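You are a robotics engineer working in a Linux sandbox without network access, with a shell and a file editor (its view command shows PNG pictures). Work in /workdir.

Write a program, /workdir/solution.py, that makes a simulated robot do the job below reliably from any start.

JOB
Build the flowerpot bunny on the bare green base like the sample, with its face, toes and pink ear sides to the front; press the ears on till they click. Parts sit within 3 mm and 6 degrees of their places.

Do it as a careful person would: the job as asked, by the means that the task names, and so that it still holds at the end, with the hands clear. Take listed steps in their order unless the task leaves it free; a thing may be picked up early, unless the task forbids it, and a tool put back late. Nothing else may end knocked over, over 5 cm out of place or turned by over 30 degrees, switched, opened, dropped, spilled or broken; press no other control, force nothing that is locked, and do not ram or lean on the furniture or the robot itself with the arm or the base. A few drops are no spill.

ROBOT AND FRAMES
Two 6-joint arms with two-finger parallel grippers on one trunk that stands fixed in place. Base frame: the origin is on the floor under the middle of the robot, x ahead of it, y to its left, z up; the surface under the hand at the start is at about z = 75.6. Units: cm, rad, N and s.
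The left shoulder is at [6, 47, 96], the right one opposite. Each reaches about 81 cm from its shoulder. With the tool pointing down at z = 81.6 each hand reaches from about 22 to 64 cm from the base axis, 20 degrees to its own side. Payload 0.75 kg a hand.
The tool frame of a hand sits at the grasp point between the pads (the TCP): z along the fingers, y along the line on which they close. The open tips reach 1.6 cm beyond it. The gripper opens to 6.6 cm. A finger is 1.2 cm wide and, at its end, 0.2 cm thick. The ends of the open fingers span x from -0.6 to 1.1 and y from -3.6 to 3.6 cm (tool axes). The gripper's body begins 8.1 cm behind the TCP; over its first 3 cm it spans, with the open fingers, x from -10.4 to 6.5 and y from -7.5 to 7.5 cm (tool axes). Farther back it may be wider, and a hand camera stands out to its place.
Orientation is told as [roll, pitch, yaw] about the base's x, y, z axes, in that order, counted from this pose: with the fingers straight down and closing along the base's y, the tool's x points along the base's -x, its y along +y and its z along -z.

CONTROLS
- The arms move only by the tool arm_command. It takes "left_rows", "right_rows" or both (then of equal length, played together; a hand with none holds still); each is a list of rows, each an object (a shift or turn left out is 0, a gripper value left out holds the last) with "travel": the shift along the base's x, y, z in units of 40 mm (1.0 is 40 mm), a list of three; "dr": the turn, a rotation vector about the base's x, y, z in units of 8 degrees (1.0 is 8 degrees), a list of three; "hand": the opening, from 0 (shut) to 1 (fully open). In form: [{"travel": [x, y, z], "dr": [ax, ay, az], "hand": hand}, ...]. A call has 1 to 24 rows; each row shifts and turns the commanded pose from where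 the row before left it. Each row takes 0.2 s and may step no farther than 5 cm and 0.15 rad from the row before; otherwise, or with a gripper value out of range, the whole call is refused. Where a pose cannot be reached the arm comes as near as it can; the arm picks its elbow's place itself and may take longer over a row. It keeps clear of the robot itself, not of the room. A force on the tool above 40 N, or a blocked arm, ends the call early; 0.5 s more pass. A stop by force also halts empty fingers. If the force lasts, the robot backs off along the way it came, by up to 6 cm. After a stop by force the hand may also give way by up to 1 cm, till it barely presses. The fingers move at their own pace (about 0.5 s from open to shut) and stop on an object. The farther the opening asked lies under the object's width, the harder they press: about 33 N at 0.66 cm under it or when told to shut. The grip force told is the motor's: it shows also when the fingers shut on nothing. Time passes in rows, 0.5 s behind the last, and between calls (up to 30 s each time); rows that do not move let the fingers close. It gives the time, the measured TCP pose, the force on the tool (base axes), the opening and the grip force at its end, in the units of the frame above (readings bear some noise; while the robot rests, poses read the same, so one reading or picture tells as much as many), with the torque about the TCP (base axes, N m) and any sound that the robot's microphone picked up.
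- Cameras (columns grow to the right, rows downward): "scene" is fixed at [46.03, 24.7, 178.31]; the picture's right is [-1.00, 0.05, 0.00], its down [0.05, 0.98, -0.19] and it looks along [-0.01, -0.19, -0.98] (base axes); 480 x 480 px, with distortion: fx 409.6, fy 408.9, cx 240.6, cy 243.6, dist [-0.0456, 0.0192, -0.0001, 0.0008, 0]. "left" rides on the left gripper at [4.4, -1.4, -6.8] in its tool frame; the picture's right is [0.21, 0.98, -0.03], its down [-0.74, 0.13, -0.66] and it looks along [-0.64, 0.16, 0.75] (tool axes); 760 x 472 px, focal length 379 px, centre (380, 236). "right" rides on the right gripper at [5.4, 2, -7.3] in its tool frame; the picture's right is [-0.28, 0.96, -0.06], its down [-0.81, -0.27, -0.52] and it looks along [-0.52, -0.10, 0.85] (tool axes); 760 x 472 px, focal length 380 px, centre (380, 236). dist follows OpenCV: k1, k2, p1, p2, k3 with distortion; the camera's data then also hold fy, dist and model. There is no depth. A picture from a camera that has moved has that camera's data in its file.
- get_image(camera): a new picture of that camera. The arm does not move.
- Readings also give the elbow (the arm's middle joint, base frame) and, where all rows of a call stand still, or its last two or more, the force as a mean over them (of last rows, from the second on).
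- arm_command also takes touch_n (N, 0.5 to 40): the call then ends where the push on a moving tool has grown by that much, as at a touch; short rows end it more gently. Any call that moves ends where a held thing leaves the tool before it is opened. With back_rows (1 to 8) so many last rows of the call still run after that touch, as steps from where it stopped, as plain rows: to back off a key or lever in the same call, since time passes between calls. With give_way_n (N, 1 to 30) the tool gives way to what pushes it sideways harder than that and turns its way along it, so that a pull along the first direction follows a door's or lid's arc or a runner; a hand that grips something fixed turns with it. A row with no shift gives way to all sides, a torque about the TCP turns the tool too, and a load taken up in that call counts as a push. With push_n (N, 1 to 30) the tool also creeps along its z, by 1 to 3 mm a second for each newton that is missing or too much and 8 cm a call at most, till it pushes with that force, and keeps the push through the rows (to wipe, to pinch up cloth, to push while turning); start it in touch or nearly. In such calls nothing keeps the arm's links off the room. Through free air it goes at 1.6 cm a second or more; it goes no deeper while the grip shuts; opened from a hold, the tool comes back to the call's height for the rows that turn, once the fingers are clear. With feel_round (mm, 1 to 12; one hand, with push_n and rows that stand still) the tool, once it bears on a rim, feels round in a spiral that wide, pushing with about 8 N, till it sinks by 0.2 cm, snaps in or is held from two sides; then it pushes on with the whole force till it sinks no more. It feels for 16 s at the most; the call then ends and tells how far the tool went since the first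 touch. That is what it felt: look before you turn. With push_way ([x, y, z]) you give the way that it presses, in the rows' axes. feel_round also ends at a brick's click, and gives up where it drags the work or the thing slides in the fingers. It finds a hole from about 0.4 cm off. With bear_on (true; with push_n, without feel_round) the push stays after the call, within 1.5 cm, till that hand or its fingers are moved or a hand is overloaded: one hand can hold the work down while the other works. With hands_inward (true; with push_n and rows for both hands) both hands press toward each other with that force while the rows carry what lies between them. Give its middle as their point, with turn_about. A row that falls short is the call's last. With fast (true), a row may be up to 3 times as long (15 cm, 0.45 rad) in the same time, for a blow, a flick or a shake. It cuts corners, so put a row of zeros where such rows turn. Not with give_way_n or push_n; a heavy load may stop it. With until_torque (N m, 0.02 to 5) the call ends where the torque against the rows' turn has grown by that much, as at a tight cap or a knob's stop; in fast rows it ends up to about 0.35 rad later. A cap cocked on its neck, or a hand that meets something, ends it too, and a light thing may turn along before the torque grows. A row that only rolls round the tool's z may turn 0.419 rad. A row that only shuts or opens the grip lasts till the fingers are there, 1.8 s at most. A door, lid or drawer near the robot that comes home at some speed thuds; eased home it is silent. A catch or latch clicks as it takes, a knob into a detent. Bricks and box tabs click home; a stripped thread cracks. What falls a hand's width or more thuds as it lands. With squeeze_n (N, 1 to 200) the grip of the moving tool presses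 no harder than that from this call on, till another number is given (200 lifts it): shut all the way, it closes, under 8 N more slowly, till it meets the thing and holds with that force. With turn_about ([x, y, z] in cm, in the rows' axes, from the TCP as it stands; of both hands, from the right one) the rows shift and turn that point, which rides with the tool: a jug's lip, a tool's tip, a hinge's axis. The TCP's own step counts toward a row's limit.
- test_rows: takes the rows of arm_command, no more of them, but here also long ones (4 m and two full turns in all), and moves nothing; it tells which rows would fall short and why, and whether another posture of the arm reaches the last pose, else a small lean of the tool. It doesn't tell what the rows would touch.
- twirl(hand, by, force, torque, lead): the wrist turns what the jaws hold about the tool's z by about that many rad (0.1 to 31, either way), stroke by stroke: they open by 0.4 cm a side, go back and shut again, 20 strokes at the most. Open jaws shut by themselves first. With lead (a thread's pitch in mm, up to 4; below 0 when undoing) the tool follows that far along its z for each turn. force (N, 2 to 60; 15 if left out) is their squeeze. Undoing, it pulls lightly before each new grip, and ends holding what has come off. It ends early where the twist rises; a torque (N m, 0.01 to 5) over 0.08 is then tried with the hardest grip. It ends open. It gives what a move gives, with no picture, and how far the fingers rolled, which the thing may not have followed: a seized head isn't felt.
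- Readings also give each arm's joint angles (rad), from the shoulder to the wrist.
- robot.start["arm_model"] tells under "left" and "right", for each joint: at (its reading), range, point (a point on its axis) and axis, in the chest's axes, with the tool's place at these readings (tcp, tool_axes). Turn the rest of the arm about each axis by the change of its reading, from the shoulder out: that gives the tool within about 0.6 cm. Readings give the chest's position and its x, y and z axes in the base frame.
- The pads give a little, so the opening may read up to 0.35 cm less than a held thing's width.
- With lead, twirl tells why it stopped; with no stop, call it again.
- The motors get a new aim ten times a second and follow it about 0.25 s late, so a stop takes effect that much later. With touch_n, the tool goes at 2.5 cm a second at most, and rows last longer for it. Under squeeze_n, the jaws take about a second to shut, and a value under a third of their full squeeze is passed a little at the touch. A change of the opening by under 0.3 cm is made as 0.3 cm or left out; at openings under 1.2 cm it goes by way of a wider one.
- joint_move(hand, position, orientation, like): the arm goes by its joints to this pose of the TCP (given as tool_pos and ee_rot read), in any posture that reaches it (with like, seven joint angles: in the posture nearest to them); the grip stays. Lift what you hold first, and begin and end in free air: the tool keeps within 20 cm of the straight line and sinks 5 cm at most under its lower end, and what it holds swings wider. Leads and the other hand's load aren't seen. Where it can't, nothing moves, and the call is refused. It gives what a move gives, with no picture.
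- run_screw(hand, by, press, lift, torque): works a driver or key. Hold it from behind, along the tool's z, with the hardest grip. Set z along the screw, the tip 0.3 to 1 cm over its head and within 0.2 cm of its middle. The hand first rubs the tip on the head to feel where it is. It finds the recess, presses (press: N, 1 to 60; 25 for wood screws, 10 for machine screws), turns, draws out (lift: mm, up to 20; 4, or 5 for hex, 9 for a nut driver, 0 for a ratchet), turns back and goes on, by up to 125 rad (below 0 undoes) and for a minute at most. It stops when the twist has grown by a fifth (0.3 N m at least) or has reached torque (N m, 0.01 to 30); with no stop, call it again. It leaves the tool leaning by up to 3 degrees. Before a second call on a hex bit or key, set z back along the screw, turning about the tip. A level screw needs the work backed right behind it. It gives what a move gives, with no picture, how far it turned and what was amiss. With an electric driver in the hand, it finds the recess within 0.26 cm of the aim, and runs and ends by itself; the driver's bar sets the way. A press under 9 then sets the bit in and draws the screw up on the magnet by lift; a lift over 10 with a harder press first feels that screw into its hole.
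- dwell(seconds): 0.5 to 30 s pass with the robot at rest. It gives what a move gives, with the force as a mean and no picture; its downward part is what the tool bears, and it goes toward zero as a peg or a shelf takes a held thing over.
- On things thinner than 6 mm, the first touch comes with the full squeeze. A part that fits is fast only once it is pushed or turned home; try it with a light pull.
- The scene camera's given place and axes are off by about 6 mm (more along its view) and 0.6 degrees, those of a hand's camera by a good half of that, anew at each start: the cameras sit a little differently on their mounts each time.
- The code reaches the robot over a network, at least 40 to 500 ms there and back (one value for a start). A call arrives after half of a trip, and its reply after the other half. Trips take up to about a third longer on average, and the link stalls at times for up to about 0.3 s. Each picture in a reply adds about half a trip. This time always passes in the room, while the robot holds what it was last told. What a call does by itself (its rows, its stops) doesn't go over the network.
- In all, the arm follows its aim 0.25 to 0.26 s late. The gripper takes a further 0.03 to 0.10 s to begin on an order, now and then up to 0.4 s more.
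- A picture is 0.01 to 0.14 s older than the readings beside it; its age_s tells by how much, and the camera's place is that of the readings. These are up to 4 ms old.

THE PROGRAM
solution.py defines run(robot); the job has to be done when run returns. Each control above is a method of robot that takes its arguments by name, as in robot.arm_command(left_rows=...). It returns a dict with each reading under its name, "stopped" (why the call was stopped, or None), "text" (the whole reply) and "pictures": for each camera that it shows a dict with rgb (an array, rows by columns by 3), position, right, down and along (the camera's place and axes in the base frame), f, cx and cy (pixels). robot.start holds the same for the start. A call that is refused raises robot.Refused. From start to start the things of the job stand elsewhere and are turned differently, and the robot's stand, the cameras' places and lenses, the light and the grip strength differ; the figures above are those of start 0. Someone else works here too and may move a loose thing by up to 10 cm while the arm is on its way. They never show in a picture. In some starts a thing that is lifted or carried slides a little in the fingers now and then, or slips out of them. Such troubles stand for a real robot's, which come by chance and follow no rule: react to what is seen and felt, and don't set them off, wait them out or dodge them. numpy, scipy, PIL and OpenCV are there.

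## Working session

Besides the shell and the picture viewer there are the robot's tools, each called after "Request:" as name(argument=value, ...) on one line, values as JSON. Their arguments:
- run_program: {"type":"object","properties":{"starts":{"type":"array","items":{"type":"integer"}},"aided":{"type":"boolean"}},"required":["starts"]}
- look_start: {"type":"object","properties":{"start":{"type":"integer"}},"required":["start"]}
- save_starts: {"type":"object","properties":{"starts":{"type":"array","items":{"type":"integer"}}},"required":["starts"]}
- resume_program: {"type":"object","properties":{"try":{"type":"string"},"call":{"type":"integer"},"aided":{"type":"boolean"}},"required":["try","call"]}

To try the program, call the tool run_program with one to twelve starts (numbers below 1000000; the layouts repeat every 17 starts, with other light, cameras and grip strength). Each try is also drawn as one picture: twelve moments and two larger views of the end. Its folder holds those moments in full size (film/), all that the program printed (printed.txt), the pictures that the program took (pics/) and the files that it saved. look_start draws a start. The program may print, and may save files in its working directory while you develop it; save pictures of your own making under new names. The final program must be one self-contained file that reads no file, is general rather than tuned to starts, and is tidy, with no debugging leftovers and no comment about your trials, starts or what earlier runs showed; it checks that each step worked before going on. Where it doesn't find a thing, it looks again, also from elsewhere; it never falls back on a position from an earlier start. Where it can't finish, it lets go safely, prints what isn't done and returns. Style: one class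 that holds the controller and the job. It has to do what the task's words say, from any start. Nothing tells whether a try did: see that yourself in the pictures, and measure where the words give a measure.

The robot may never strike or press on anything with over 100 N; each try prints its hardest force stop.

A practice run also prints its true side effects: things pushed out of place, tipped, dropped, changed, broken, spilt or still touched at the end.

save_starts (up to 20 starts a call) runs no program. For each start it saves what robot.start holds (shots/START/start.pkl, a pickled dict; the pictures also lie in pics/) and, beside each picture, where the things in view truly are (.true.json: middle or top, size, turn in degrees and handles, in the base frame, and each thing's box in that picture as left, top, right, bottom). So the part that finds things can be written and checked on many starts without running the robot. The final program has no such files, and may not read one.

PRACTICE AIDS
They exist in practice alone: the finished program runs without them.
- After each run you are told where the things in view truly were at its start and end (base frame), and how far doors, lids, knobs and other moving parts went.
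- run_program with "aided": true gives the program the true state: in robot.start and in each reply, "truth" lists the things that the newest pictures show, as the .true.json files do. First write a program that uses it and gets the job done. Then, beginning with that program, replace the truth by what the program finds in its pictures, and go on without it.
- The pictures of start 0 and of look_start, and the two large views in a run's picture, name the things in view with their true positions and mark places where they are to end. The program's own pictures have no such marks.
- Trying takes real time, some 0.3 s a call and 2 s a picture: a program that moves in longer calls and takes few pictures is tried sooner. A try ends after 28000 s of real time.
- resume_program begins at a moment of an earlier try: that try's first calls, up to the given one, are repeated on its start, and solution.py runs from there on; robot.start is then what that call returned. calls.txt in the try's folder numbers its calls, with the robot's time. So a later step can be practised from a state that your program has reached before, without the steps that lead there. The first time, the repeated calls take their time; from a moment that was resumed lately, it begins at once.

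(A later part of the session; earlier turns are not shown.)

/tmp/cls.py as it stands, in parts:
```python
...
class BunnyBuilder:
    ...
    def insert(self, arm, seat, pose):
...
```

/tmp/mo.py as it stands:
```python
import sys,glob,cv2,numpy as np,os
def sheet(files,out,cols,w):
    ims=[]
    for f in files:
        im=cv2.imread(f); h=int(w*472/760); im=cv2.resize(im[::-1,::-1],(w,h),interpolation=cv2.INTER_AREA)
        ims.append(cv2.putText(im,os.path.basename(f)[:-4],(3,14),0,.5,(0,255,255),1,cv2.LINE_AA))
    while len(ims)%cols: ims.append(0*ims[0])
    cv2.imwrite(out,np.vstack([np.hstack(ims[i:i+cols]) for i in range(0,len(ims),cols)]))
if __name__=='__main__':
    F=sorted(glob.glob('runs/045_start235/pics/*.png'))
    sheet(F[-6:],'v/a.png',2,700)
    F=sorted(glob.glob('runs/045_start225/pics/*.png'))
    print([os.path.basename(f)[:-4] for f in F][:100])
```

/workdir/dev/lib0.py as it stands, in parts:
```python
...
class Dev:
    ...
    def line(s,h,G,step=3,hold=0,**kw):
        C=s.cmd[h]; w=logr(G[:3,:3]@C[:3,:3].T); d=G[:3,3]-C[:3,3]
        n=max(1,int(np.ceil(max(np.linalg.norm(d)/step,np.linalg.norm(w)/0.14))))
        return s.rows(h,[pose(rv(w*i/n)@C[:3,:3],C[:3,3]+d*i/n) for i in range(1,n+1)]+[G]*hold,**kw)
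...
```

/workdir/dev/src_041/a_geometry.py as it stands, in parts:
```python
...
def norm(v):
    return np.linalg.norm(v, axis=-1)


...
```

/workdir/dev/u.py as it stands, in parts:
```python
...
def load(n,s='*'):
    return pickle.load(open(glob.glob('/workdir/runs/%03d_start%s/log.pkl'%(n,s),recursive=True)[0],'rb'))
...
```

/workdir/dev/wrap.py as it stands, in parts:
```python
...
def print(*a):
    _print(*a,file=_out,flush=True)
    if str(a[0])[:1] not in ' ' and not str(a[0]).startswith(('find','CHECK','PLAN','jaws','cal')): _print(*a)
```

View /workdir/v/a.png

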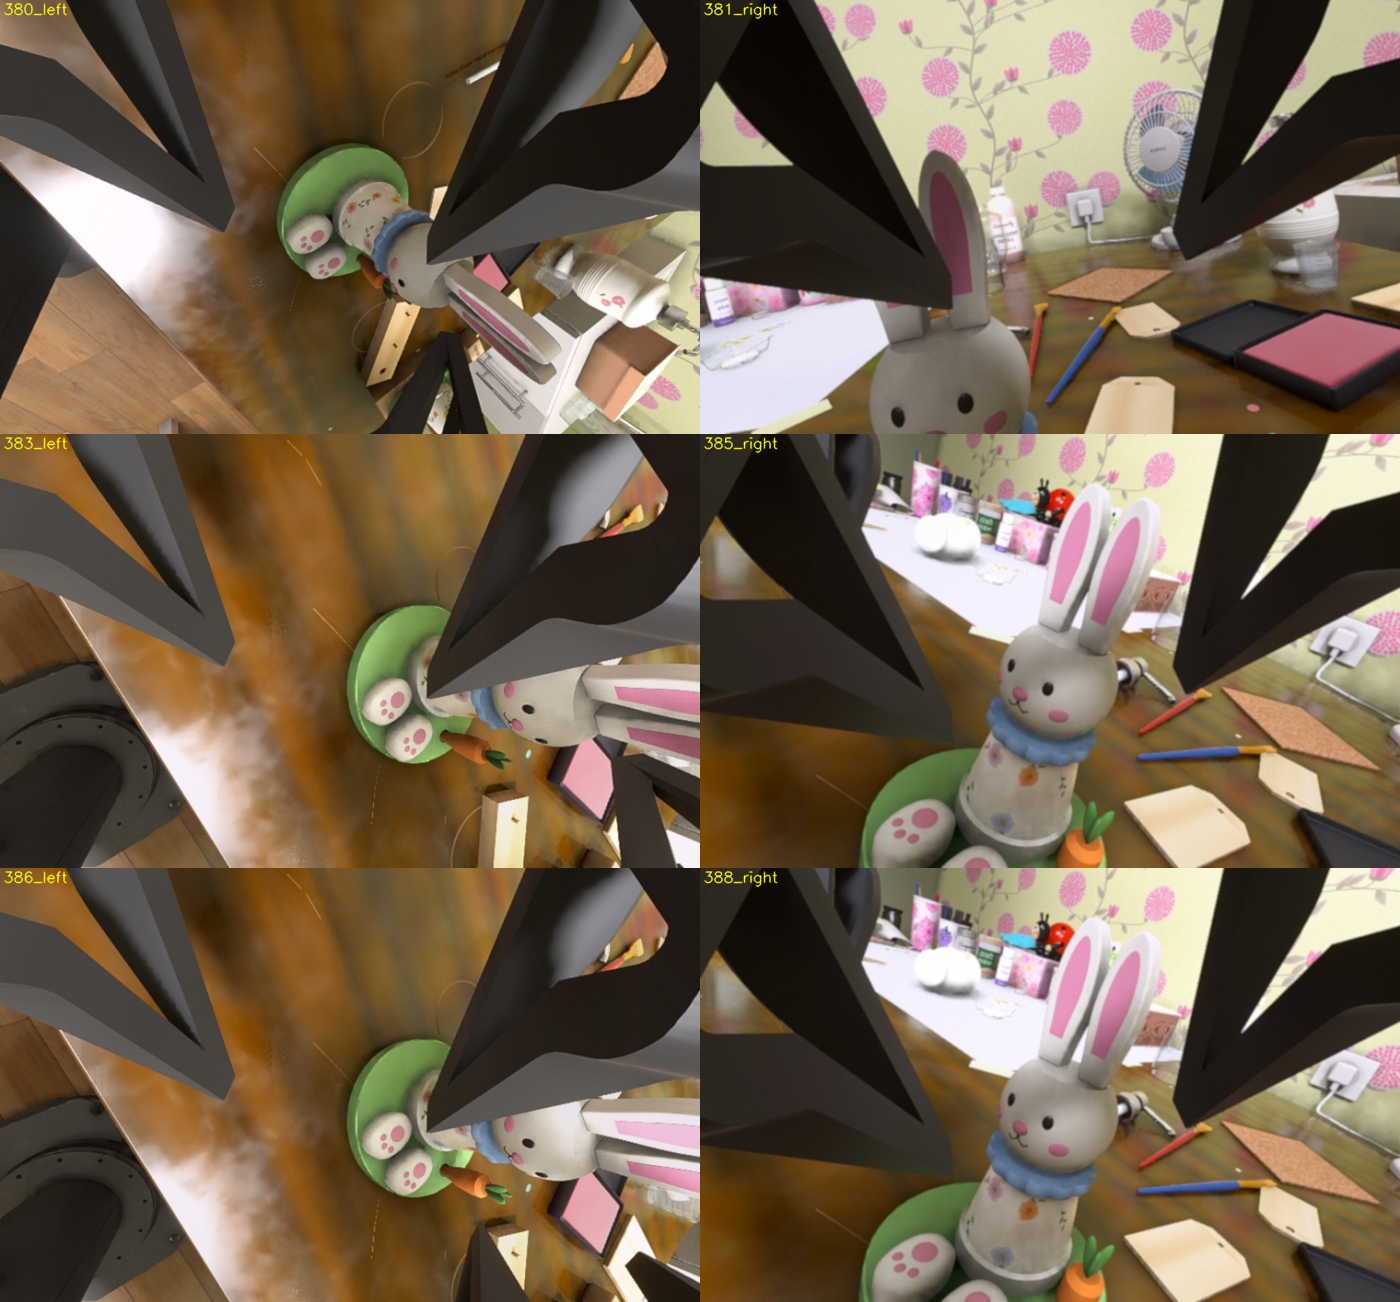

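```bash
cd /workdir && python3 - <<'EOF'
import sys; sys.path.insert(0,'/tmp')
from mo import *
F=sorted(glob.glob('runs/045_start225/film/*.png'))
ims=[]
for f in F[3:]:
    im=cv2.imread(f); c=cv2.resize(im[170:330,230:390],(400,400),interpolation=cv2.INTER_CUBIC)
    for k in range(0,400,50): cv2.line(c,(k,0),(k,8),(0,255,255)); cv2.line(c,(0,k),(8,k),(0,255,255))
    cv2.drawMarker(c,(190,240),(255,0,255),0,14,1)
    ims.append(cv2.putText(c,os.path.basename(f),(13,24),0,.6,(0,255,255),1,cv2.LINE_AA))
cv2.imwrite('v/a.png',np.vstack([np.hstack(ims[i:i+3]) for i in range(0,9,3)]))
EOF
```

```text
(no output)
```

View /workdir/v/a.png

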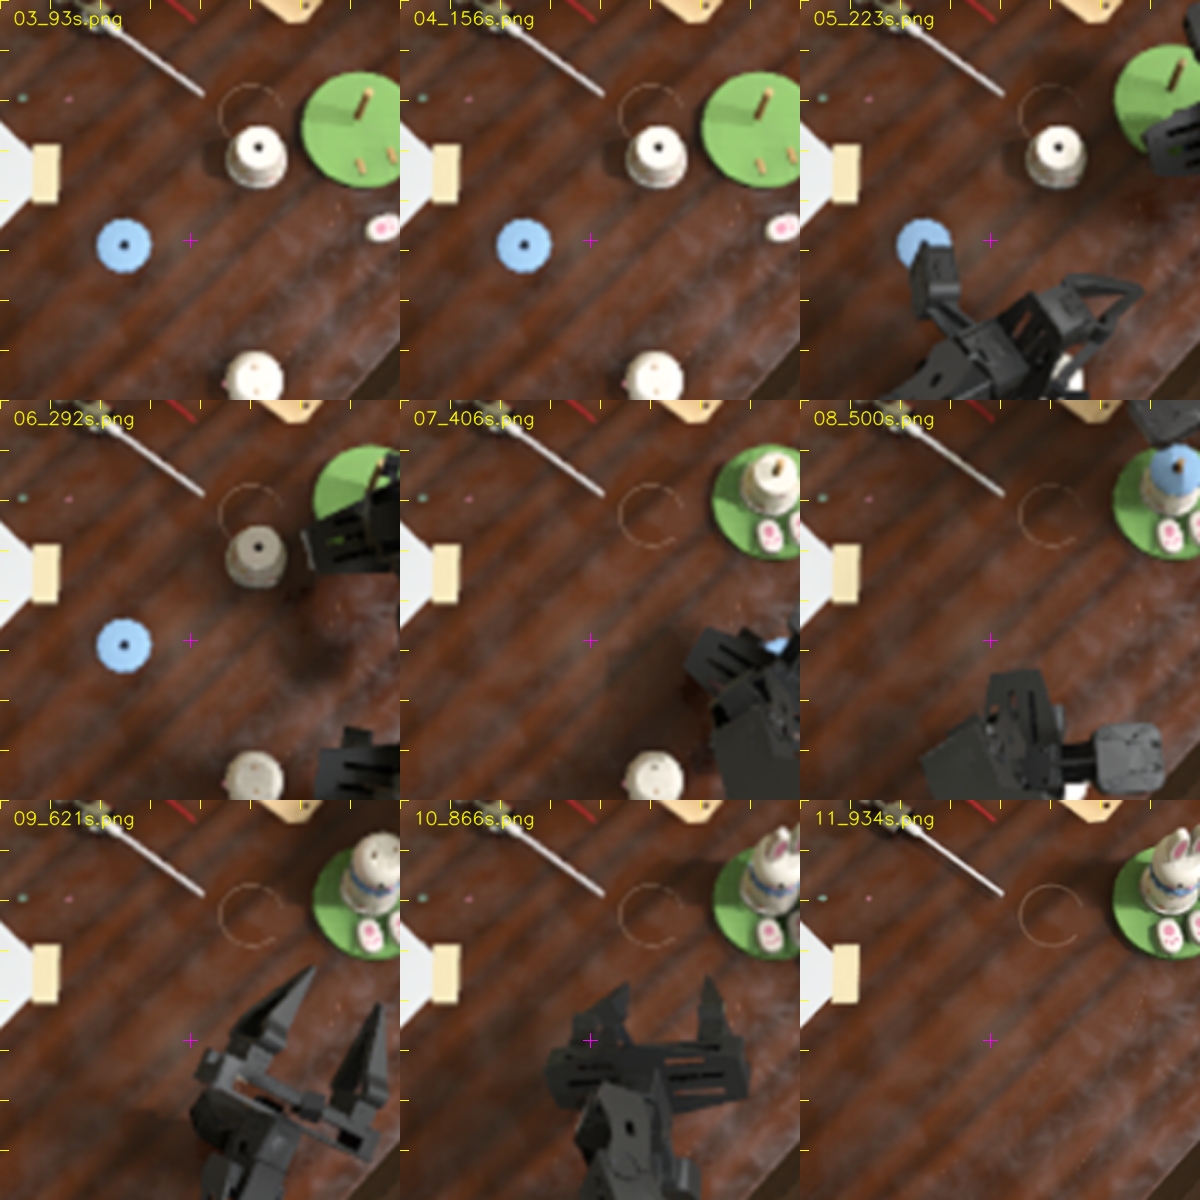

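```bash
cd /workdir && python3 - <<'EOF'
import sys; sys.path.insert(0,'/tmp')
from mo import *
F=[f for f in sorted(glob.glob('runs/045_start225/pics/*.png')) if 75<=int(os.path.basename(f)[:3])<=113]
sheet(F,'v/a.png',3,480)
EOF
awk '$2>150 && $2<226' runs/045_start225/calls.txt | tr '\n' ';'
```

```text
64 153.4 s arm_command;65 156.4 s arm_command;66 160.1 s arm_command;67 160.4 s get_image;68 166.3 s arm_command;69 166.7 s get_image;70 170.7 s arm_command;71 171.1 s get_image;72 175.9 s arm_command;73 186.0 s arm_command;74 186.4 s get_image;75 188.1 s arm_command;76 189.7 s arm_command;77 190.0 s get_image;78 191.4 s arm_command;79 192.4 s arm_command;80 193.4 s arm_command;81 195.5 s arm_command;82 197.4 s arm_command;83 197.7 s get_image;84 202.8 s arm_command;85 203.1 s get_image;86 208.0 s arm_command;87 208.3 s get_image;88 209.6 s arm_command;89 209.9 s get_image;90 210.4 s get_image;91 212.0 s arm_command;92 213.0 s arm_command;93 213.3 s get_image;94 213.8 s get_image;95 215.4 s arm_command;96 216.4 s arm_command;97 217.5 s arm_command;98 222.6 s arm_command;
```

View /workdir/v/a.png

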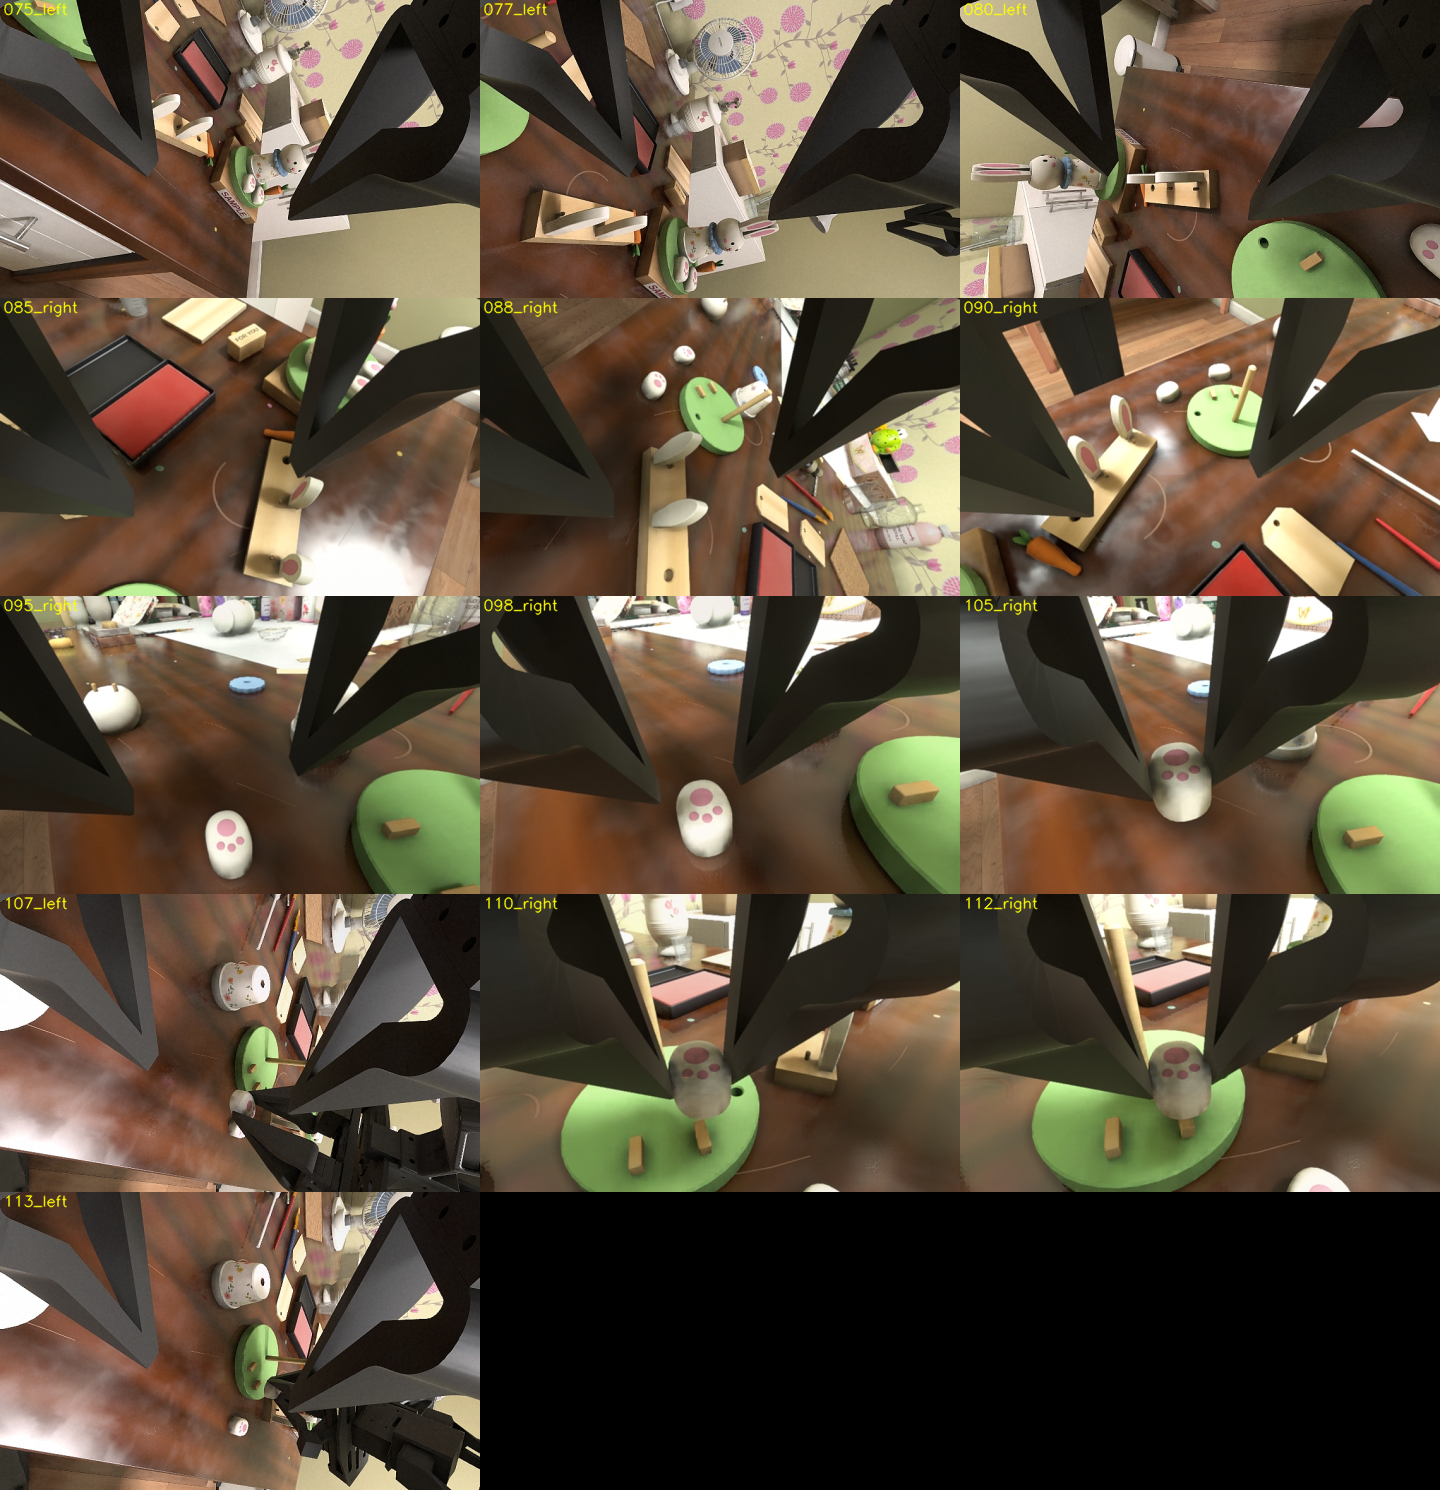

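```bash
cd /workdir && python3 - <<'EOF'
import json,numpy as np
def hit(n,u,v,z):
    c=json.load(open(f'runs/045_start225/pics/{n}.json')); u=759-u*760/480; v=471-v*760/480
    d=np.array(c['along'])+np.array(c['right'])*(u-c['cx'])/c['f']+np.array(c['down'])*(v-c['cy'])/c['f']
    p=np.array(c['position']); return p+d*(z-p[2])/d[2]
for n,paw,pin in (('088_right',(684-480,353-298),(712-480,386-298)),('090_right',(1219-960,372-298),(1243-960,388-298)),('095_right',(229,843-596),(402,827-596)),('098_right',(705-480,817-596),(914-480,791-596))):
    a=hit(n,*paw,76.6);b=hit(n,*pin,77.6);print(n,a.round(1),b.round(1),np.linalg.norm((a-b)[:2]).round(1))
print(hit('105_right',1363-960,835-596,77.6).round(1))
EOF
```

```text
088_right [45.1 -5.  76.6] [49.9 -8.1 77.6] 5.7
090_right [44.2 -2.8 76.6] [49.6 -4.3 77.6] 5.6
095_right [44.3 -3.6 76.6] [49.9 -9.5 77.6] 8.1
098_right [44.3 -3.7 76.6] [49.8 -9.4 77.6] 7.9
[49.9 -9.4 77.6]
```

```bash
cd /workdir && cp solution.py dev/solution_045.py && rm -rf dev/src_045 && cp -r src dev/src_045 && cat dev/mk.py | head -80 && python3 dev/mk.py && ls src && wc -l src/*
```

```text
# python3 dev/mk.py [run start call]... : builds the logging version into solution.py
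import sys,glob,base64,zlib,os,re
s=''.join(open(f).read() for f in sorted(glob.glob('/workdir/src/*.py')))+open('/workdir/dev/wrap.py').read()
r=[]; A=list(map(int,sys.argv[1:]))
for n,st,c in zip(A[::3],A[1::3],A[2::3]):
    d='/workdir/runs/%03d_start%d/'%(n,st); t=None
    import pickle
    L=pickle.load(open(d+'log.pkl','rb')); c0=min(int(f.split('_')[-1][:-4]) for f in glob.glob(d+'ck_*'))
    t=[x[2]['time'] for x in L[:c-c0+1] if 'time' in x[2]][-1]
    r.append((c,base64.b64encode(zlib.compress(open(d+'ck_%d.pkl'%c,'rb').read())).decode(),t))
s+='_RESUME=%r\n'%(r,)
if os.environ.get('EXTRA'): s+=open(os.environ['EXTRA']).read()
compile(s,'s','exec'); open('/workdir/solution.py','w').write(s)
a_geometry.py
c_calibration.py
d_models.py
e_vision.py
f_grips.py
m_motion.py
n_seeing.py
o_survey.py
p_planning.py
r_job.py
   152 src/a_geometry.py
   135 src/c_calibration.py
   104 src/d_models.py
   237 src/e_vision.py
    76 src/f_grips.py
   145 src/m_motion.py
   107 src/n_seeing.py
   321 src/o_survey.py
   172 src/p_planning.py
   475 src/r_job.py
  1924 total
```

Request:
run_program(starts=[225,230,233], aided=true)

```text
start 225: the program ran to its end; ended at 950 s after 522 calls; force stops 0; side effects: none; picture: runs/046_start225/film.png
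truly, at the start (base frame, cm): green plaster base middle [51.6, -9.1, 80.3], turned -125.0 degrees; wooden bunny paw middle [44.9, -2.5, 76.4], turned -32.0 degrees; wooden bunny paw middle [42.6, -11.3, 76.4], turned -180.0 degrees; flowered clay pot middle [58.0, -1.2, 78.1], turned -100.0 degrees; blue pleated ruff middle [63.4, 12.4, 76.1], turned -166.0 degrees; wooden bunny head middle [46.8, 15.6, 77.9], turned 129.0 degrees; wooden carrot ornament middle [49.3, -32.2, 76.3], turned 123.0 degrees; wooden bunny ear middle [45.1, -20.3, 80.0], turned 106.0 degrees; wooden bunny ear middle [46.5, -25.5, 80.0], turned 99.0 degrees; drying peg holder middle [47.6, -24.9, 76.7], turned -75.0 degrees; sample flowerpot bunny middle [48.5, -41.2, 85.1], turned -103.0 degrees; wooden gift tag middle [66.0, -17.1, 75.8], turned -4.0 degrees
truly, at the end (base frame, cm): green plaster base middle [51.7, -9.3, 80.3], turned -128.0 degrees; wooden bunny paw middle [48.1, -8.5, 77.9], turned -128.0 degrees; wooden bunny paw middle [49.9, -6.0, 77.9], turned -128.0 degrees; flowered clay pot middle [52.6, -10.0, 79.7], turned -168.0 degrees; blue pleated ruff middle [52.6, -10.0, 82.6], turned -86.0 degrees; wooden bunny head middle [52.7, -10.0, 85.3], turned -126.0 degrees; wooden carrot ornament middle [48.5, -12.2, 79.2], turned 84.0 degrees; wooden bunny ear middle [53.2, -9.2, 89.7], turned -126.0 degrees; wooden bunny ear middle [52.1, -10.8, 89.7], turned -127.0 degrees; sample flowerpot bunny middle [48.5, -41.2, 85.1], turned -103.0 degrees; drying peg holder middle [47.6, -24.9, 76.7], turned -75.0 degrees; rubber stamp middle [60.3, -41.8, 77.0], turned -109.0 degrees; ink pad middle [63.9, -27.4, 76.5], turned -99.0 degrees; soap pump plunger middle [83.2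, -42.9, 93.7], slid to -0.0 (shut 0.0, open 1.2); wooden plaque middle [69.1, -45.4, 76.0], turned -96.0 degrees; ink pad lid middle [71.7, -28.7, 76.0], turned to 180.0 degrees (shut 0.0, open 180.0)
truly, parts that move: soap pump plunger slides from 0 (shut) to 12 (open) mm: -0 at the start, -0 to -0 on the way, -0 at the end; ink pad lid turns from 0 (shut) to 180 (open) degrees: 180 at the start, 180 to 180 on the way, 180 at the end; top drawer unit drawer slides from 0 (shut) to 455 (open) mm: 0 at the start, 0 to 0 on the way, 0 at the end
The bunny is built.
wall 961 cpu 131

start 230: the program ran to its end; ended at 1272 s after 767 calls; force stops 0; side effects: none; picture: runs/046_start230/film.png
truly, at the start (base frame, cm): green plaster base middle [48.0, -4.0, 80.6], turned -89.0 degrees; wooden bunny paw middle [42.1, 21.5, 76.8], turned 105.0 degrees; wooden bunny paw middle [35.6, 14.0, 76.8], turned 114.0 degrees; flowered clay pot middle [55.9, 13.6, 78.5], turned 95.0 degrees; blue pleated ruff middle [48.8, 5.9, 76.5], turned 179.0 degrees; wooden bunny head middle [36.2, 5.1, 78.3], turned 71.0 degrees; wooden carrot ornament middle [36.4, -12.7, 76.7], turned 122.0 degrees; wooden bunny ear middle [47.2, -15.5, 80.3], turned -71.0 degrees; wooden bunny ear middle [46.4, -19.8, 80.3], turned -36.0 degrees; drying peg holder middle [45.7, -20.1, 77.2], turned -95.0 degrees; sample flowerpot bunny middle [53.7, -36.0, 85.3], turned -90.0 degrees; wooden gift tag middle [62.9, -8.9, 76.2], turned 10.0 degrees; soap pump middle [66.1, 5.8, 77.6], turned 97.0 degrees; small paintbrush middle [68.6, -3.6, 76.5], turned -5.0 degrees; ink pad middle [64.9, -17.9, 76.9], turned -82.0 degrees
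truly, at the end (base frame, cm): green plaster base middle [48.6, -4.5, 80.6], turned -96.0 degrees; wooden bunny paw middle [45.4, -2.7, 78.3], turned -96.0 degrees; wooden bunny paw middle [45.1, -5.6, 78.3], turned -96.0 degrees; flowered clay pot middle [49.6, -4.7, 80.0], turned 25.0 degrees; blue pleated ruff middle [49.6, -4.6, 82.8], turned -148.0 degrees; wooden bunny head middle [49.7, -4.6, 85.4], turned -96.0 degrees; wooden carrot ornament middle [47.4, -8.5, 79.5], turned 85.0 degrees; wooden bunny ear middle [49.8, -3.6, 89.7], turned -96.0 degrees; wooden bunny ear middle [49.6, -5.5, 89.7], turned -95.0 degrees; sample flowerpot bunny middle [53.7, -36.0, 85.3], turned -90.0 degrees; drying peg holder middle [45.5, -20.3, 77.2], turned -95.0 degrees; rubber stamp middle [63.1, -31.3, 77.3], turned -89.0 degrees; wooden plaque middle [72.7, -35.7, 76.5], turned -82.0 degrees; ink pad middle [64.9, -17.9, 76.9], turned -82.0 degrees
truly, parts that move: soap pump plunger slides from 0 (shut) to 12 (open) mm: -0 at the start, -0 to -0 on the way, -0 at the end; ink pad lid turns from 0 (shut) to 180 (open) degrees: 180 at the start, 180 to 180 on the way, 180 at the end
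Setback: the paw is not where it was
FOUND paw 0.6 [42.1 27.1 76.2] [0. 0. 1.]
Setback: the carrot does not sit in its place
The bunny is built.
wall 1242 cpu 178

start 233: the program ran to its end; ended at 1099 s after 592 calls; force stops 0; side effects: none; picture: runs/046_start233/film.png
truly, at the start (base frame, cm): green plaster base middle [51.0, 12.2, 81.2], turned 89.0 degrees; wooden bunny paw middle [49.9, 31.8, 77.3], turned -90.0 degrees; wooden bunny paw middle [57.0, -5.2, 77.3], turned -3.0 degrees; flowered clay pot middle [38.2, 38.7, 79.1], turned 26.0 degrees; blue pleated ruff middle [43.4, 20.2, 77.0], turned -138.0 degrees; wooden bunny head middle [53.0, 23.7, 78.9], turned 24.0 degrees; wooden carrot ornament middle [45.1, -20.5, 77.2], turned 15.0 degrees; wooden bunny ear middle [42.5, -6.1, 80.9], turned -96.0 degrees; wooden bunny ear middle [45.8, -8.0, 80.9], turned 122.0 degrees; drying peg holder middle [45.5, -9.5, 77.7], turned -48.0 degrees; wooden gift tag middle [65.6, 5.3, 76.7], turned -173.0 degrees; sample flowerpot bunny middle [56.0, -21.9, 86.1], turned -81.0 degrees; soap pump middle [68.8, 20.1, 78.1], turned 99.0 degrees; small paintbrush middle [72.3, 10.8, 76.9], turned -9.0 degrees
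truly, at the end (base frame, cm): green plaster base middle [50.8, 12.0, 81.2], turned 85.0 degrees; wooden bunny paw middle [54.3, 13.3, 78.8], turned 85.0 degrees; wooden bunny paw middle [54.1, 10.2, 78.8], turned 85.0 degrees; flowered clay pot middle [49.7, 12.1, 80.6], turned -69.0 degrees; blue pleated ruff middle [49.7, 12.1, 83.5], turned -94.0 degrees; wooden bunny head middle [49.7, 12.1, 86.2], turned 85.0 degrees; wooden carrot ornament middle [51.9, 16.1, 80.1], turned -5.0 degrees; wooden bunny ear middle [49.6, 11.1, 90.6], turned 83.0 degrees; wooden bunny ear middle [49.8, 13.1, 90.6], turned 87.0 degrees; sample flowerpot bunny middle [56.0, -21.9, 86.1], turned -81.0 degrees; drying peg holder middle [45.5, -9.6, 77.7], turned -46.0 degrees
truly, parts that move: soap pump plunger slides from 0 (shut) to 12 (open) mm: -0 at the start, -0 to -0 on the way, -0 at the end; ink pad lid turns from 0 (shut) to 180 (open) degrees: 180 at the start, 180 to 180 on the way, 180 at the end
Setback: the paw is not where it was
FOUND paw 0.64 [42.4 30.3 77.3] [0. 0. 1.]
The bunny is built.
wall 1087 cpu 152
```

```bash
cd /workdir && cat src/m_motion.py src/p_planning.py
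```

```text
TABLE_GUESS = 75.6
AREA = (22, -58), (74, 52)
HUB = 40, 0  # the place that both arms reach best
OPEN, THIN = 6.6, 1.2
TRUNK = 14, 105  # its front and its top
CLUTTER = 5  # the height up to which unknown things may lie on the table
REGRIP = 1.5
MOST_STEPS, MOST_SETBACKS = 80, 14
# How far above its seat a part passes the top of its peg, and how far above it the two begin to fit closely.
ENTRIES = {"paw": (0.72, 0.72), "carrot": (1.04, 1.04), "pot": (7.77, 3.2), "ruff": (2.76, 2.76), "head": (1.95, 1.95),
           "ear": (0.75, 0.75)}
# How far a seated part may shift, turn, rise and tilt.
LOOSE, SNUG = (0.08, 0.1, 0.03, 0.02), (0.03, 0.03, 0.03, 0.01)
CLOUD = 0.5 * np.vstack([np.eye(3), -np.eye(3)])
SIZE_SPREAD = 0.04
VIEW_NOISE = np.array([0.03, 0.03, 0.03, 1e-3, 1e-3, 1e-3, 0.25])
SURE = 0.38  # the share of its outline that the pictures have to bear out for a part to count as found
SLACK = 0.12  # how far the two arms may disagree about a place
# Ever wider searches for a thing: the doubt about its pose, the reaches in pixels and the handicap.
SEARCHES = ((0.5, (4, 3), 0), (1, (16, 6, 3), 0.025), (3.5, (45, 16, 6, 3), 0.06))
REST = np.array([0.2, -0.1, 1.6, 0.0, 1.3, 0.0])
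SURVEY = np.array([
    [0.3, 0.1, 1.4, -0.3, 1.5, -1.1], [0.3, 0.3, 1.2, -0.3, 1.8, -0.4], [0.5, 0.3, 1.3, -0.1, 1.1, -2.5],
    [1.0, 0.5, 1.1, -0.9, 1.6, -2.3], [0.9, 0.5, 1.0, 0.0, 0.9, -1.9], [1.2, 0.2, 1.5, -0.7, 0.9, -1.9],
    [0.8, 0.3, 1.3, 0.7, 1.3, 0.7], [0.8, 0.4, 1.1, 0.4, 1.6, 1.0], [0.8, 0.3, 1.3, 0.6, 0.9, 1.6],
    [0.8, 0.0, 1.6, 0.2, 1.3, 2.0], [0.2, -0.2, 1.9, 0.7, 1.0, 2.2], [0.4, 0.1, 1.4, 0.2, 1.9, 0.6]])


class Setback(Exception):
    """A step did not come out as planned."""


class BunnyBuilder:
    def __init__(self, robot):
        self.robot = robot
        self.reply = robot.start
        self.random = np.random.default_rng(0)
        self.things, self.scale, self.table = [], 1.0, TABLE_GUESS
        self.arms = []
        for name, side in SIDES.items():
            model, picture = robot.start["arm_model"][name], robot.start["pictures"][name]
            tool = frame(model["tool_axes"], np.add(model["tcp"], robot.start["chest position"]))
            plain = Record(side=side, root=shift(SHOULDER * [1, side, 1]))
            self.arms.append(Record(
                **vars(plain), plain=plain, name=name, bracket=inverse(tool) @ camera_pose(picture),
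                error=np.zeros(ERRORS), heading=np.zeros(6), aim=None, landings=0, load=None,
                balance=np.ones(3, np.float32)))
        self.take_in(robot.start)

    # ------------------------------------------------------------ driving the arms

    def take_in(self, reply):
        """Notes a reply; the finer tool position sharpens the coarse joint readings."""
        self.reply = reply
        for arm in self.arms:
            if arm.load and arm.load.kind == "ear" and arm.load.goal:
                arm.load.clicked |= any(sound in str(reply.get("heard")) for sound in ("click", "snap"))
            q = np.array(reply[arm.name + "_joint angles"])[JOINTS]
            miss = reply[arm.name + "_tool_pos"] - tool_at(arm.plain, q)[:3, 3]
            arm.q = q + np.linalg.pinv(jacobian(arm, q)[:3]) @ miss + arm.error[:6]
            arm.tool = tool_at(arm, arm.q)
            arm.width, arm.squeeze = reply[arm.name + "_grip_width"], reply[arm.name + "_finger_force"]

    def command(self, arm, rows, **options):
        """Plays some rows; returns what cut them short, if anything, after which the commanded pose is unknown."""
        self.take_in(self.robot.arm_command(**{arm.name + "_rows": rows}, **options))
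        trouble = self.reply["stopped"] or next((v for k, v in self.reply.items() if "out of reach" in k), None)
        if trouble:
            arm.landings = 0
        return trouble

    def follow(self, arm, path, brace=0, heading=None):
        """Drives through a list of true joint angles, leading each joint by its sag, its stiction and a brace."""
        if not arm.landings:
            arm.aim = shift(0.4 * Z) @ tool_at(arm.plain, arm.q - arm.error[:6])
            arm.landings = 1
        rows = []
        for before, q in zip([arm.q, *path], path):
            moving = abs(q - before) > 7e-4
            arm.heading = np.where(moving, np.sign(q - before), arm.heading) if heading is None else heading
            aim = tool_at(arm.plain, q - arm.error[:6] + lead(arm, q, arm.heading) + brace)
            step = step_between(arm.aim, aim)
            count = int(max(norm(step[:3]) / 4.9, norm(step[3:]) / 0.148)) + 1
            row = {"travel": (step[:3] / count / 4).tolist(), "dr": np.degrees(step[3:] / count / 8).tolist()}
            rows += [row] * count
            arm.aim = aim
        for first in range(0, len(rows), 24):
            trouble = self.command(arm, rows[first:first + 24])
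            if trouble:
                raise Setback(f"the {arm.name} arm was held up: {trouble}")

    def land(self, arm):
        """Corrects the belief about the commanded pose, which a stop resets, from where the arm rests in free air."""
        implied = tool_at(arm.plain, arm.q - arm.error[:6] + lead(arm, arm.q, arm.heading))
        arm.aim = nudge(arm.aim, step_between(arm.aim, implied) / min(arm.landings, 5))
        arm.landings += 1

    def glide(self, arm, goal, stride=1.5):
        """Moves the tool straight to a pose."""
        step = step_between(arm.tool, goal)
        count = int(max(norm(step[:3]) / stride, norm(step[3:]) / 0.08)) + 1
        path = joints_for(arm, nudge(arm.tool, np.outer(np.arange(1, count + 1) / count, step)))
        if abs(np.diff([arm.q, *path], axis=0)).max() > 1:
            raise Setback(f"the {arm.name} arm cannot reach straight on")
        self.follow(arm, [*path, path[-1]][:2 * count - 1])

    def creep(self, arm, goal, tolerance=0.12, point=PINCH):
        """Glides to a pose in free air, again if need be, learning the joints' sag, till a tool point is there."""
        nearest = np.inf
        for attempt in range(5):
            self.glide(arm, goal)
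            miss = norm((carry(arm.tool, point) - carry(goal, point)) * [1, 1, 0.5])
            nearest = min(nearest, miss)
            if nearest > 0.4 and attempt > 1 or miss > 0.4 and attempt == 4:
                raise Setback(f"the {arm.name} hand does not get to its place")
            self.land(arm)
            if miss < tolerance * (1 + attempt / 4):
                break
        print('  creep', attempt + 1, miss.round(2))  # DEV

    def wiggle(self, arm, goal, height, radius):
        """Lowers the tool from a height onto a pose in a widening spiral, so that a part finds its peg or hole."""
        share = np.linspace(0, 1, 21)
        offsets = carry(about(Z, 5 * np.pi * share + self.random.uniform(0, 2 * np.pi)), radius * X)
        offsets *= np.r_[0.3 + 0.7 * share[:-1], 0][:, None]
        self.follow(arm, list(joints_for(arm, shift(offsets + np.outer(height * (1 - share ** 0.6), Z)) @ goal)))

    def bear(self, arm, q, point, force, aside):
        """Keeps a posture, held by its stiction, while a tool point bears down and the wrist alone shifts it aside."""
        places = carry(tool_at(arm, q + 1e-5 * np.eye(7, 6)), point)
        slopes = (places[:6] - places[6]) / 1e-5
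        brace = -force * slopes[:, 2] / STIFFNESS
        brace[3:5] += np.linalg.lstsq(slopes[3:5].T, aside, rcond=0.1)[0]
        self.follow(arm, [q, q], brace, heading=np.eye(6)[1] * (force > 0))
        print('  BEAR', force, np.round(aside, 3), (carry(arm.tool, point) - places[6]).round(3), self.reply[arm.name + '_contact_force'])  # DEV

    def relax(self, arm):
        self.bear(arm, arm.q, PINCH, 0, np.zeros(3))

    def set_fingers(self, arm, width, **options):
        rows = [{"hand": float(np.clip(width / OPEN, 0, 1))}, {}]
        if self.command(arm, rows, **options):
            self.command(arm, rows, **options)


    # ------------------------------------------------------------ planning

    def other(self, arm):
        return self.arms[arm is self.arms[0]]

    def cramp(self, poses, balls, ignored):
        """The cost of balls that ride on each of some poses coming close to the table or to the things on it."""
        centres = carry(poses, balls[:, :3])
        gaps = np.minimum(centres[..., 2] - self.table, (centres[..., ::2] - TRUNK).max(-1))
        wary = self.missing("ear") and not (ignored and ignored.kind == "ear")
        for thing in self.things:
            if thing.hand is None and thing is not ignored:
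                shape = SHAPES["room for ears" if thing.kind == "holder" and wary else thing.kind]
                local = carry(inverse(thing.pose), centres) / self.scale
                near = (np.maximum(shape.points.min(0) - local, local - shape.points.max(0)).max(-1)
                        < balls[:, 3] + balls[:, 4])
                gaps[near] = np.minimum(gaps[near], self.scale * depth_outside(shape, local[near]))
        risky = np.maximum(self.table + CLUTTER - centres[..., 2], centres[..., 0] - AREA[1][0]) + balls[:, 3]
        return crowding(gaps - balls[:, 3], balls[:, 4]) + 0.15 * (risky * (balls[:, 4] >= 1.5)).max(-1, initial=0)

    def clash(self, arm, q, other_q):
        """The cost of an arm's postures coming close to the other arm, or its forearm to the things."""
        def guards(owner, angles):
            elbow, tool = links(owner, angles)
            return np.concatenate([carry(tool, HAND_GUARD[:, :3]), carry(elbow, FOREARM_GUARD[:, :3])], -2)
        radii = np.r_[HAND_GUARD[:, 3], FOREARM_GUARD[:, 3]]
        gaps = (norm(guards(arm, q)[..., None, :] - guards(self.other(arm), other_q)) - radii).min(-1) - radii
        return crowding(gaps, 3.0) + self.cramp(links(arm, q)[0], FOREARM_BALLS, None)

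    def grip_cost(self, arm, tools, widths, thing, final=False):
        """The cost of holding a thing across some widths at some tool poses, which may be final, and of letting go."""
        upright, slant = -tools[..., 2, 2], abs(tools[..., 2, 1])
        play = np.where(final, 0.5, 1.0)
        cost = 0.6 * (1 - upright) + 3 * slant + LAST_RESORT * (slant > 0.2)
        cost = np.where((upright > 0.1) & (slant < 0.28), cost, np.inf)
        able = np.isfinite(cost)
        cost[able] += strain(joints_for(arm, tools[able]))
        for width, extra in grid(np.unique(widths), np.unique(play)):
            able = np.isfinite(cost) & (widths == width) & (play == extra)
            cost[able] += self.cramp(tools[able], hand_balls(arm, width + extra, *[width] * int(width < THIN)), thing)
            cost[able] += self.cramp(links(arm, joints_for(arm, tools[able]))[0], FOREARM_BALLS, thing)
            cost[able] += 0.3 * strain(joints_for(arm, shift(5 * Z) @ tools[able]))
        return cost

    def seat_poses(self, seat):
        """The poses that a thing may have in its seat."""
        kind = SEATS[seat][0]
        return self.seat_pose(seat) @ about(Z, np.radians(range(0, 360, 15 if kind in ROUND_KINDS else 360)))

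    def stopovers(self, thing, anyhow):
        """Poses on bare spots where a thing can be put down: in its usual way, or also on a side or tilted as it is."""
        room = self.room_at(np.c_[self.bare[:, :2], np.full(len(self.bare), self.table + 0.7)], thing)
        remote, spots = norm(self.bare[:, :2] - HUB), []
        merit = np.minimum(room, 6) + 0.1 * self.bare[:, 2] - 0.4 * remote
        for index in np.argsort(self.random.uniform(0, thing.failures, len(merit)) - merit):
            apart = all(norm(self.bare[index, :2] - spot) > 3.5 + 0.2 * remote[index] for spot in spots)
            if room[index] > 4 and len(spots) < 12 and apart:
                spots.append(self.bare[index, :2])
        rests, up = RESTS[thing.kind][:1], self.place_of(thing)[2, :3]
        axis, tilt = unit(np.cross(up + 1e-6 * Y, Z)), np.arctan2(norm(up[:2]), up[2])
        if anyhow and thing.kind == "head":
            rests += [norm(RESTS["head"][1]) * axis, tilt * axis]
        elif anyhow:
            rests += RESTS[thing.kind][1:3] + [tilt * axis] * (thing.hand is None)
        rests = [resting(thing.kind, rest, self.scale) for rest in rests]
        places = shift(np.c_[np.reshape(spots, (-1, 2)), np.full(len(spots), self.table)])
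        return (places[:, None, None] @ about(Z, np.radians(range(0, 360, 15)))[:, None] @ rests).reshape(-1, 4, 4)

    def plan(self, thing, seat):
        """The cheapest first grip on a thing's way to its seat, and what remains to pay from each later pose."""
        grips, widths, drawbacks = grips_for(thing.kind, self.scale)
        drawbacks = drawbacks + self.random.uniform(0, 0.3 * thing.failures, len(grips))
        goals = self.seat_poses(seat)
        toppled = self.place_of(thing)[2, :3] @ turn(RESTS[thing.kind][0])[2, :3] < 0.9
        poses = np.vstack([goals, self.stopovers(thing, toppled or thing.hand)])
        final = (np.arange(len(poses)) < len(goals))[:, None]
        batches = 1 + len(poses) * len(grips) // 2000
        costs = np.hstack([[self.grip_cost(arm, poses[some, None] @ grips, widths, thing, final[some])
                            for arm in self.arms] for some in np.array_split(range(len(poses)), batches)])
        costs = (costs + drawbacks) * np.where(final, 2, 1)
        left = np.where(final[:, 0], 0, np.inf)
        for _ in range(4):
            onward = (costs + left[:, None]).min(1, keepdims=True)
            left = np.minimum(left, (costs + onward).min((0, 2)) + REGRIP)
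        tools, detours = approaches(thing.kind, self.place_of(thing), grips)
        total = [self.grip_cost(arm, tools, widths, thing) for arm in self.arms] + onward + drawbacks + detours
        side, tweak, grip = np.unravel_index(total.argmin(), total.shape)
        return Record(thing=thing, arm=self.arms[side], tool=tools[tweak, grip], grip=grips[grip], width=widths[grip],
                      cost=total.min(), poses=poses, left=left)

    def viewpoint(self, arm, marks, other_q, front, gap=2.5):
        """Joint angles from which a camera sees some marks (point, thing) well, and from another side than its mate.

        The other arm will take the postures other_q. The longer the vector front, the more a look along it is liked.
        """
        count, target = 3000, np.mean([point for point, _ in marks], 0)
        swing, dip, roll, distance, right, down = self.random.uniform(
            [-np.pi, 0.3, -np.pi, 14, -0.45, -0.3], [np.pi, 1.12, np.pi, 34, 0.45, 0.15], (count, 6)).T
        cameras = (shift(target) @ about(Z, swing) @ about(Y, np.pi - dip) @ shift(-np.outer(distance, Z))
                   @ about(Z, roll) @ turn(np.c_[down, -right, 0 * down]))
        tools = cameras @ inverse(nudge(arm.bracket, arm.error[6:12]))
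        q = joints_for(arm, tools)
        mate = self.other(arm)
        other_camera = tool_at(mate, other_q[0]) @ mate.bracket
        sights = np.broadcast_arrays(cameras[:, :3, 3] - target, other_camera[:3, 3] - target)
        known = sum((np.eye(3) - unit(s)[:, None] * unit(s)[..., None]) / np.maximum(norm(s), 15)[:, None, None] ** 2
                    for s in sights) + np.diag([1e-5, 1e-5, 1.5e-3])
        cost = np.sqrt(np.linalg.inv(known).trace(axis1=1, axis2=2)) / 15 + 0.2 * strain(q) + 0.05 * norm(q - arm.q)
        cost -= np.maximum(unit(sights[0]) @ front, -0.7 * unit(sights[0]) @ front)
        best = np.argsort(cost)[:250]
        cost = cost[best] + self.cramp(tools[best], self.travel_balls(arm, gap), None)
        cost += np.max([self.clash(arm, q[best], angles) for angles in other_q], 0)
        rival, stage = arm_blockers(mate, other_q[0], mate.width), Record(tools={mate.name: tool_at(mate, other_q[0])})
        least, choice = 50, None
        for price, index in sorted(zip(cost, best)):
            if price < least:
                for point, owner in marks:
                    blockers = [(*self.solid(t, stage), 0.1) for t in self.things if t is not owner]
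                    blockers += rival + arm_blockers(arm, q[index], arm.width)[:2]
                    price += 3 * hidden(cameras[index, :3, 3], point + CLOUD, blockers).mean() / len(marks)
                least, choice = min((least, choice), (price, index), key=lambda pair: pair[0])
        if choice is None:
            return None
        print('  viewpoint %.2f dist %.0f dip %.0f front %.2f' % (least, distance[choice], np.degrees(dip[choice]), unit(sights[0][choice]) @ unit(front)))  # DEV
        return q[choice]

    def travel_balls(self, arm, gap, width=None):
        """The balls of a hand and of what it holds, each wishing for a wide gap."""
        balls = hand_balls(arm, width or arm.width)
        if arm.load:
            points = np.vstack([0 * X] + [thinned(hull.points) for hull in SHAPES[arm.load.kind].hulls])
            balls = np.vstack([balls, np.c_[carry(arm.load.pose, points * self.scale), np.zeros((len(points), 2))]])
        return np.c_[balls[:, :4], np.full(len(balls), gap)]

    def above(self, arm, tool, least, width=None):
        """A tool pose raised, by some least height, till the hand and its load are in the open."""
        heights = least + np.arange(0, 10, 0.5)
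        tools = shift(np.outer(heights, Z)) @ tool
        cost = self.cramp(tools, self.travel_balls(arm, 1.6, width), None) + 0.05 * heights
        return tools[np.argmin(cost + np.minimum(0.1 * strain(joints_for(arm, tools)), 1e3))]

    def route(self, arm, goal):
        """The cheapest of some ways through joint space, as its cost and its corners."""
        lift, balls = np.array([0, -1, 0.3, 0, 0.3, 0]), self.travel_balls(arm, 2.5)
        ways = [[]] + [[arm.q + h * lift, goal + h * lift] for h in (0.08, 0.16, 0.26, 0.38, 0.5)]
        detour = (arm.q + goal + REST) / 3 + 0.3 * lift
        ways += [[arm.q + h * lift, detour + self.random.normal(0, 0.2, 6), goal + h * lift]
                 for h in np.linspace(0, 0.4, 12)]
        priced = []
        for way in ways:
            corners = np.array([arm.q, *way, goal])
            q = np.vstack([arm.q] + [joint_steps(arm, a, b, 1.5) for a, b in zip(corners, corners[1:])])
            tight = self.cramp(tool_at(arm, q), balls, None) + self.clash(arm, q, self.other(arm).q)
            escaping = np.logical_and.accumulate(np.diff(tight) < 0)
            tight = np.where(escaping, np.minimum(tight[1:], 2), tight[1:])
            priced.append((0.04 * len(q) + tight.sum() + 100 * np.isinf(strain(corners[2:-2])).sum(), corners))
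            if tight.sum() < 0.2:
                break
        return min(priced, key=lambda pair: pair[0])

    def travel(self, arm, goal):
        """Takes an arm to some joint angles, clear of all that is known; the other arm makes way if it must."""
        cost, corners = self.route(arm, goal)
        if cost > 30 and norm(self.other(arm).q - REST) > 0.2 and goal is not REST:
            self.travel(self.other(arm), REST)
            cost, corners = self.route(arm, goal)
        print('  travel', arm.name, 'cost %.1f' % cost, len(corners), goal.round(2))  # DEV
        if cost > 100:
            raise Setback(f"the {arm.name} arm has no free way")
        self.follow(arm, [*np.vstack([joint_steps(arm, a, b, 2.5) for a, b in zip(corners, corners[1:])]), goal])
        self.land(arm)
```

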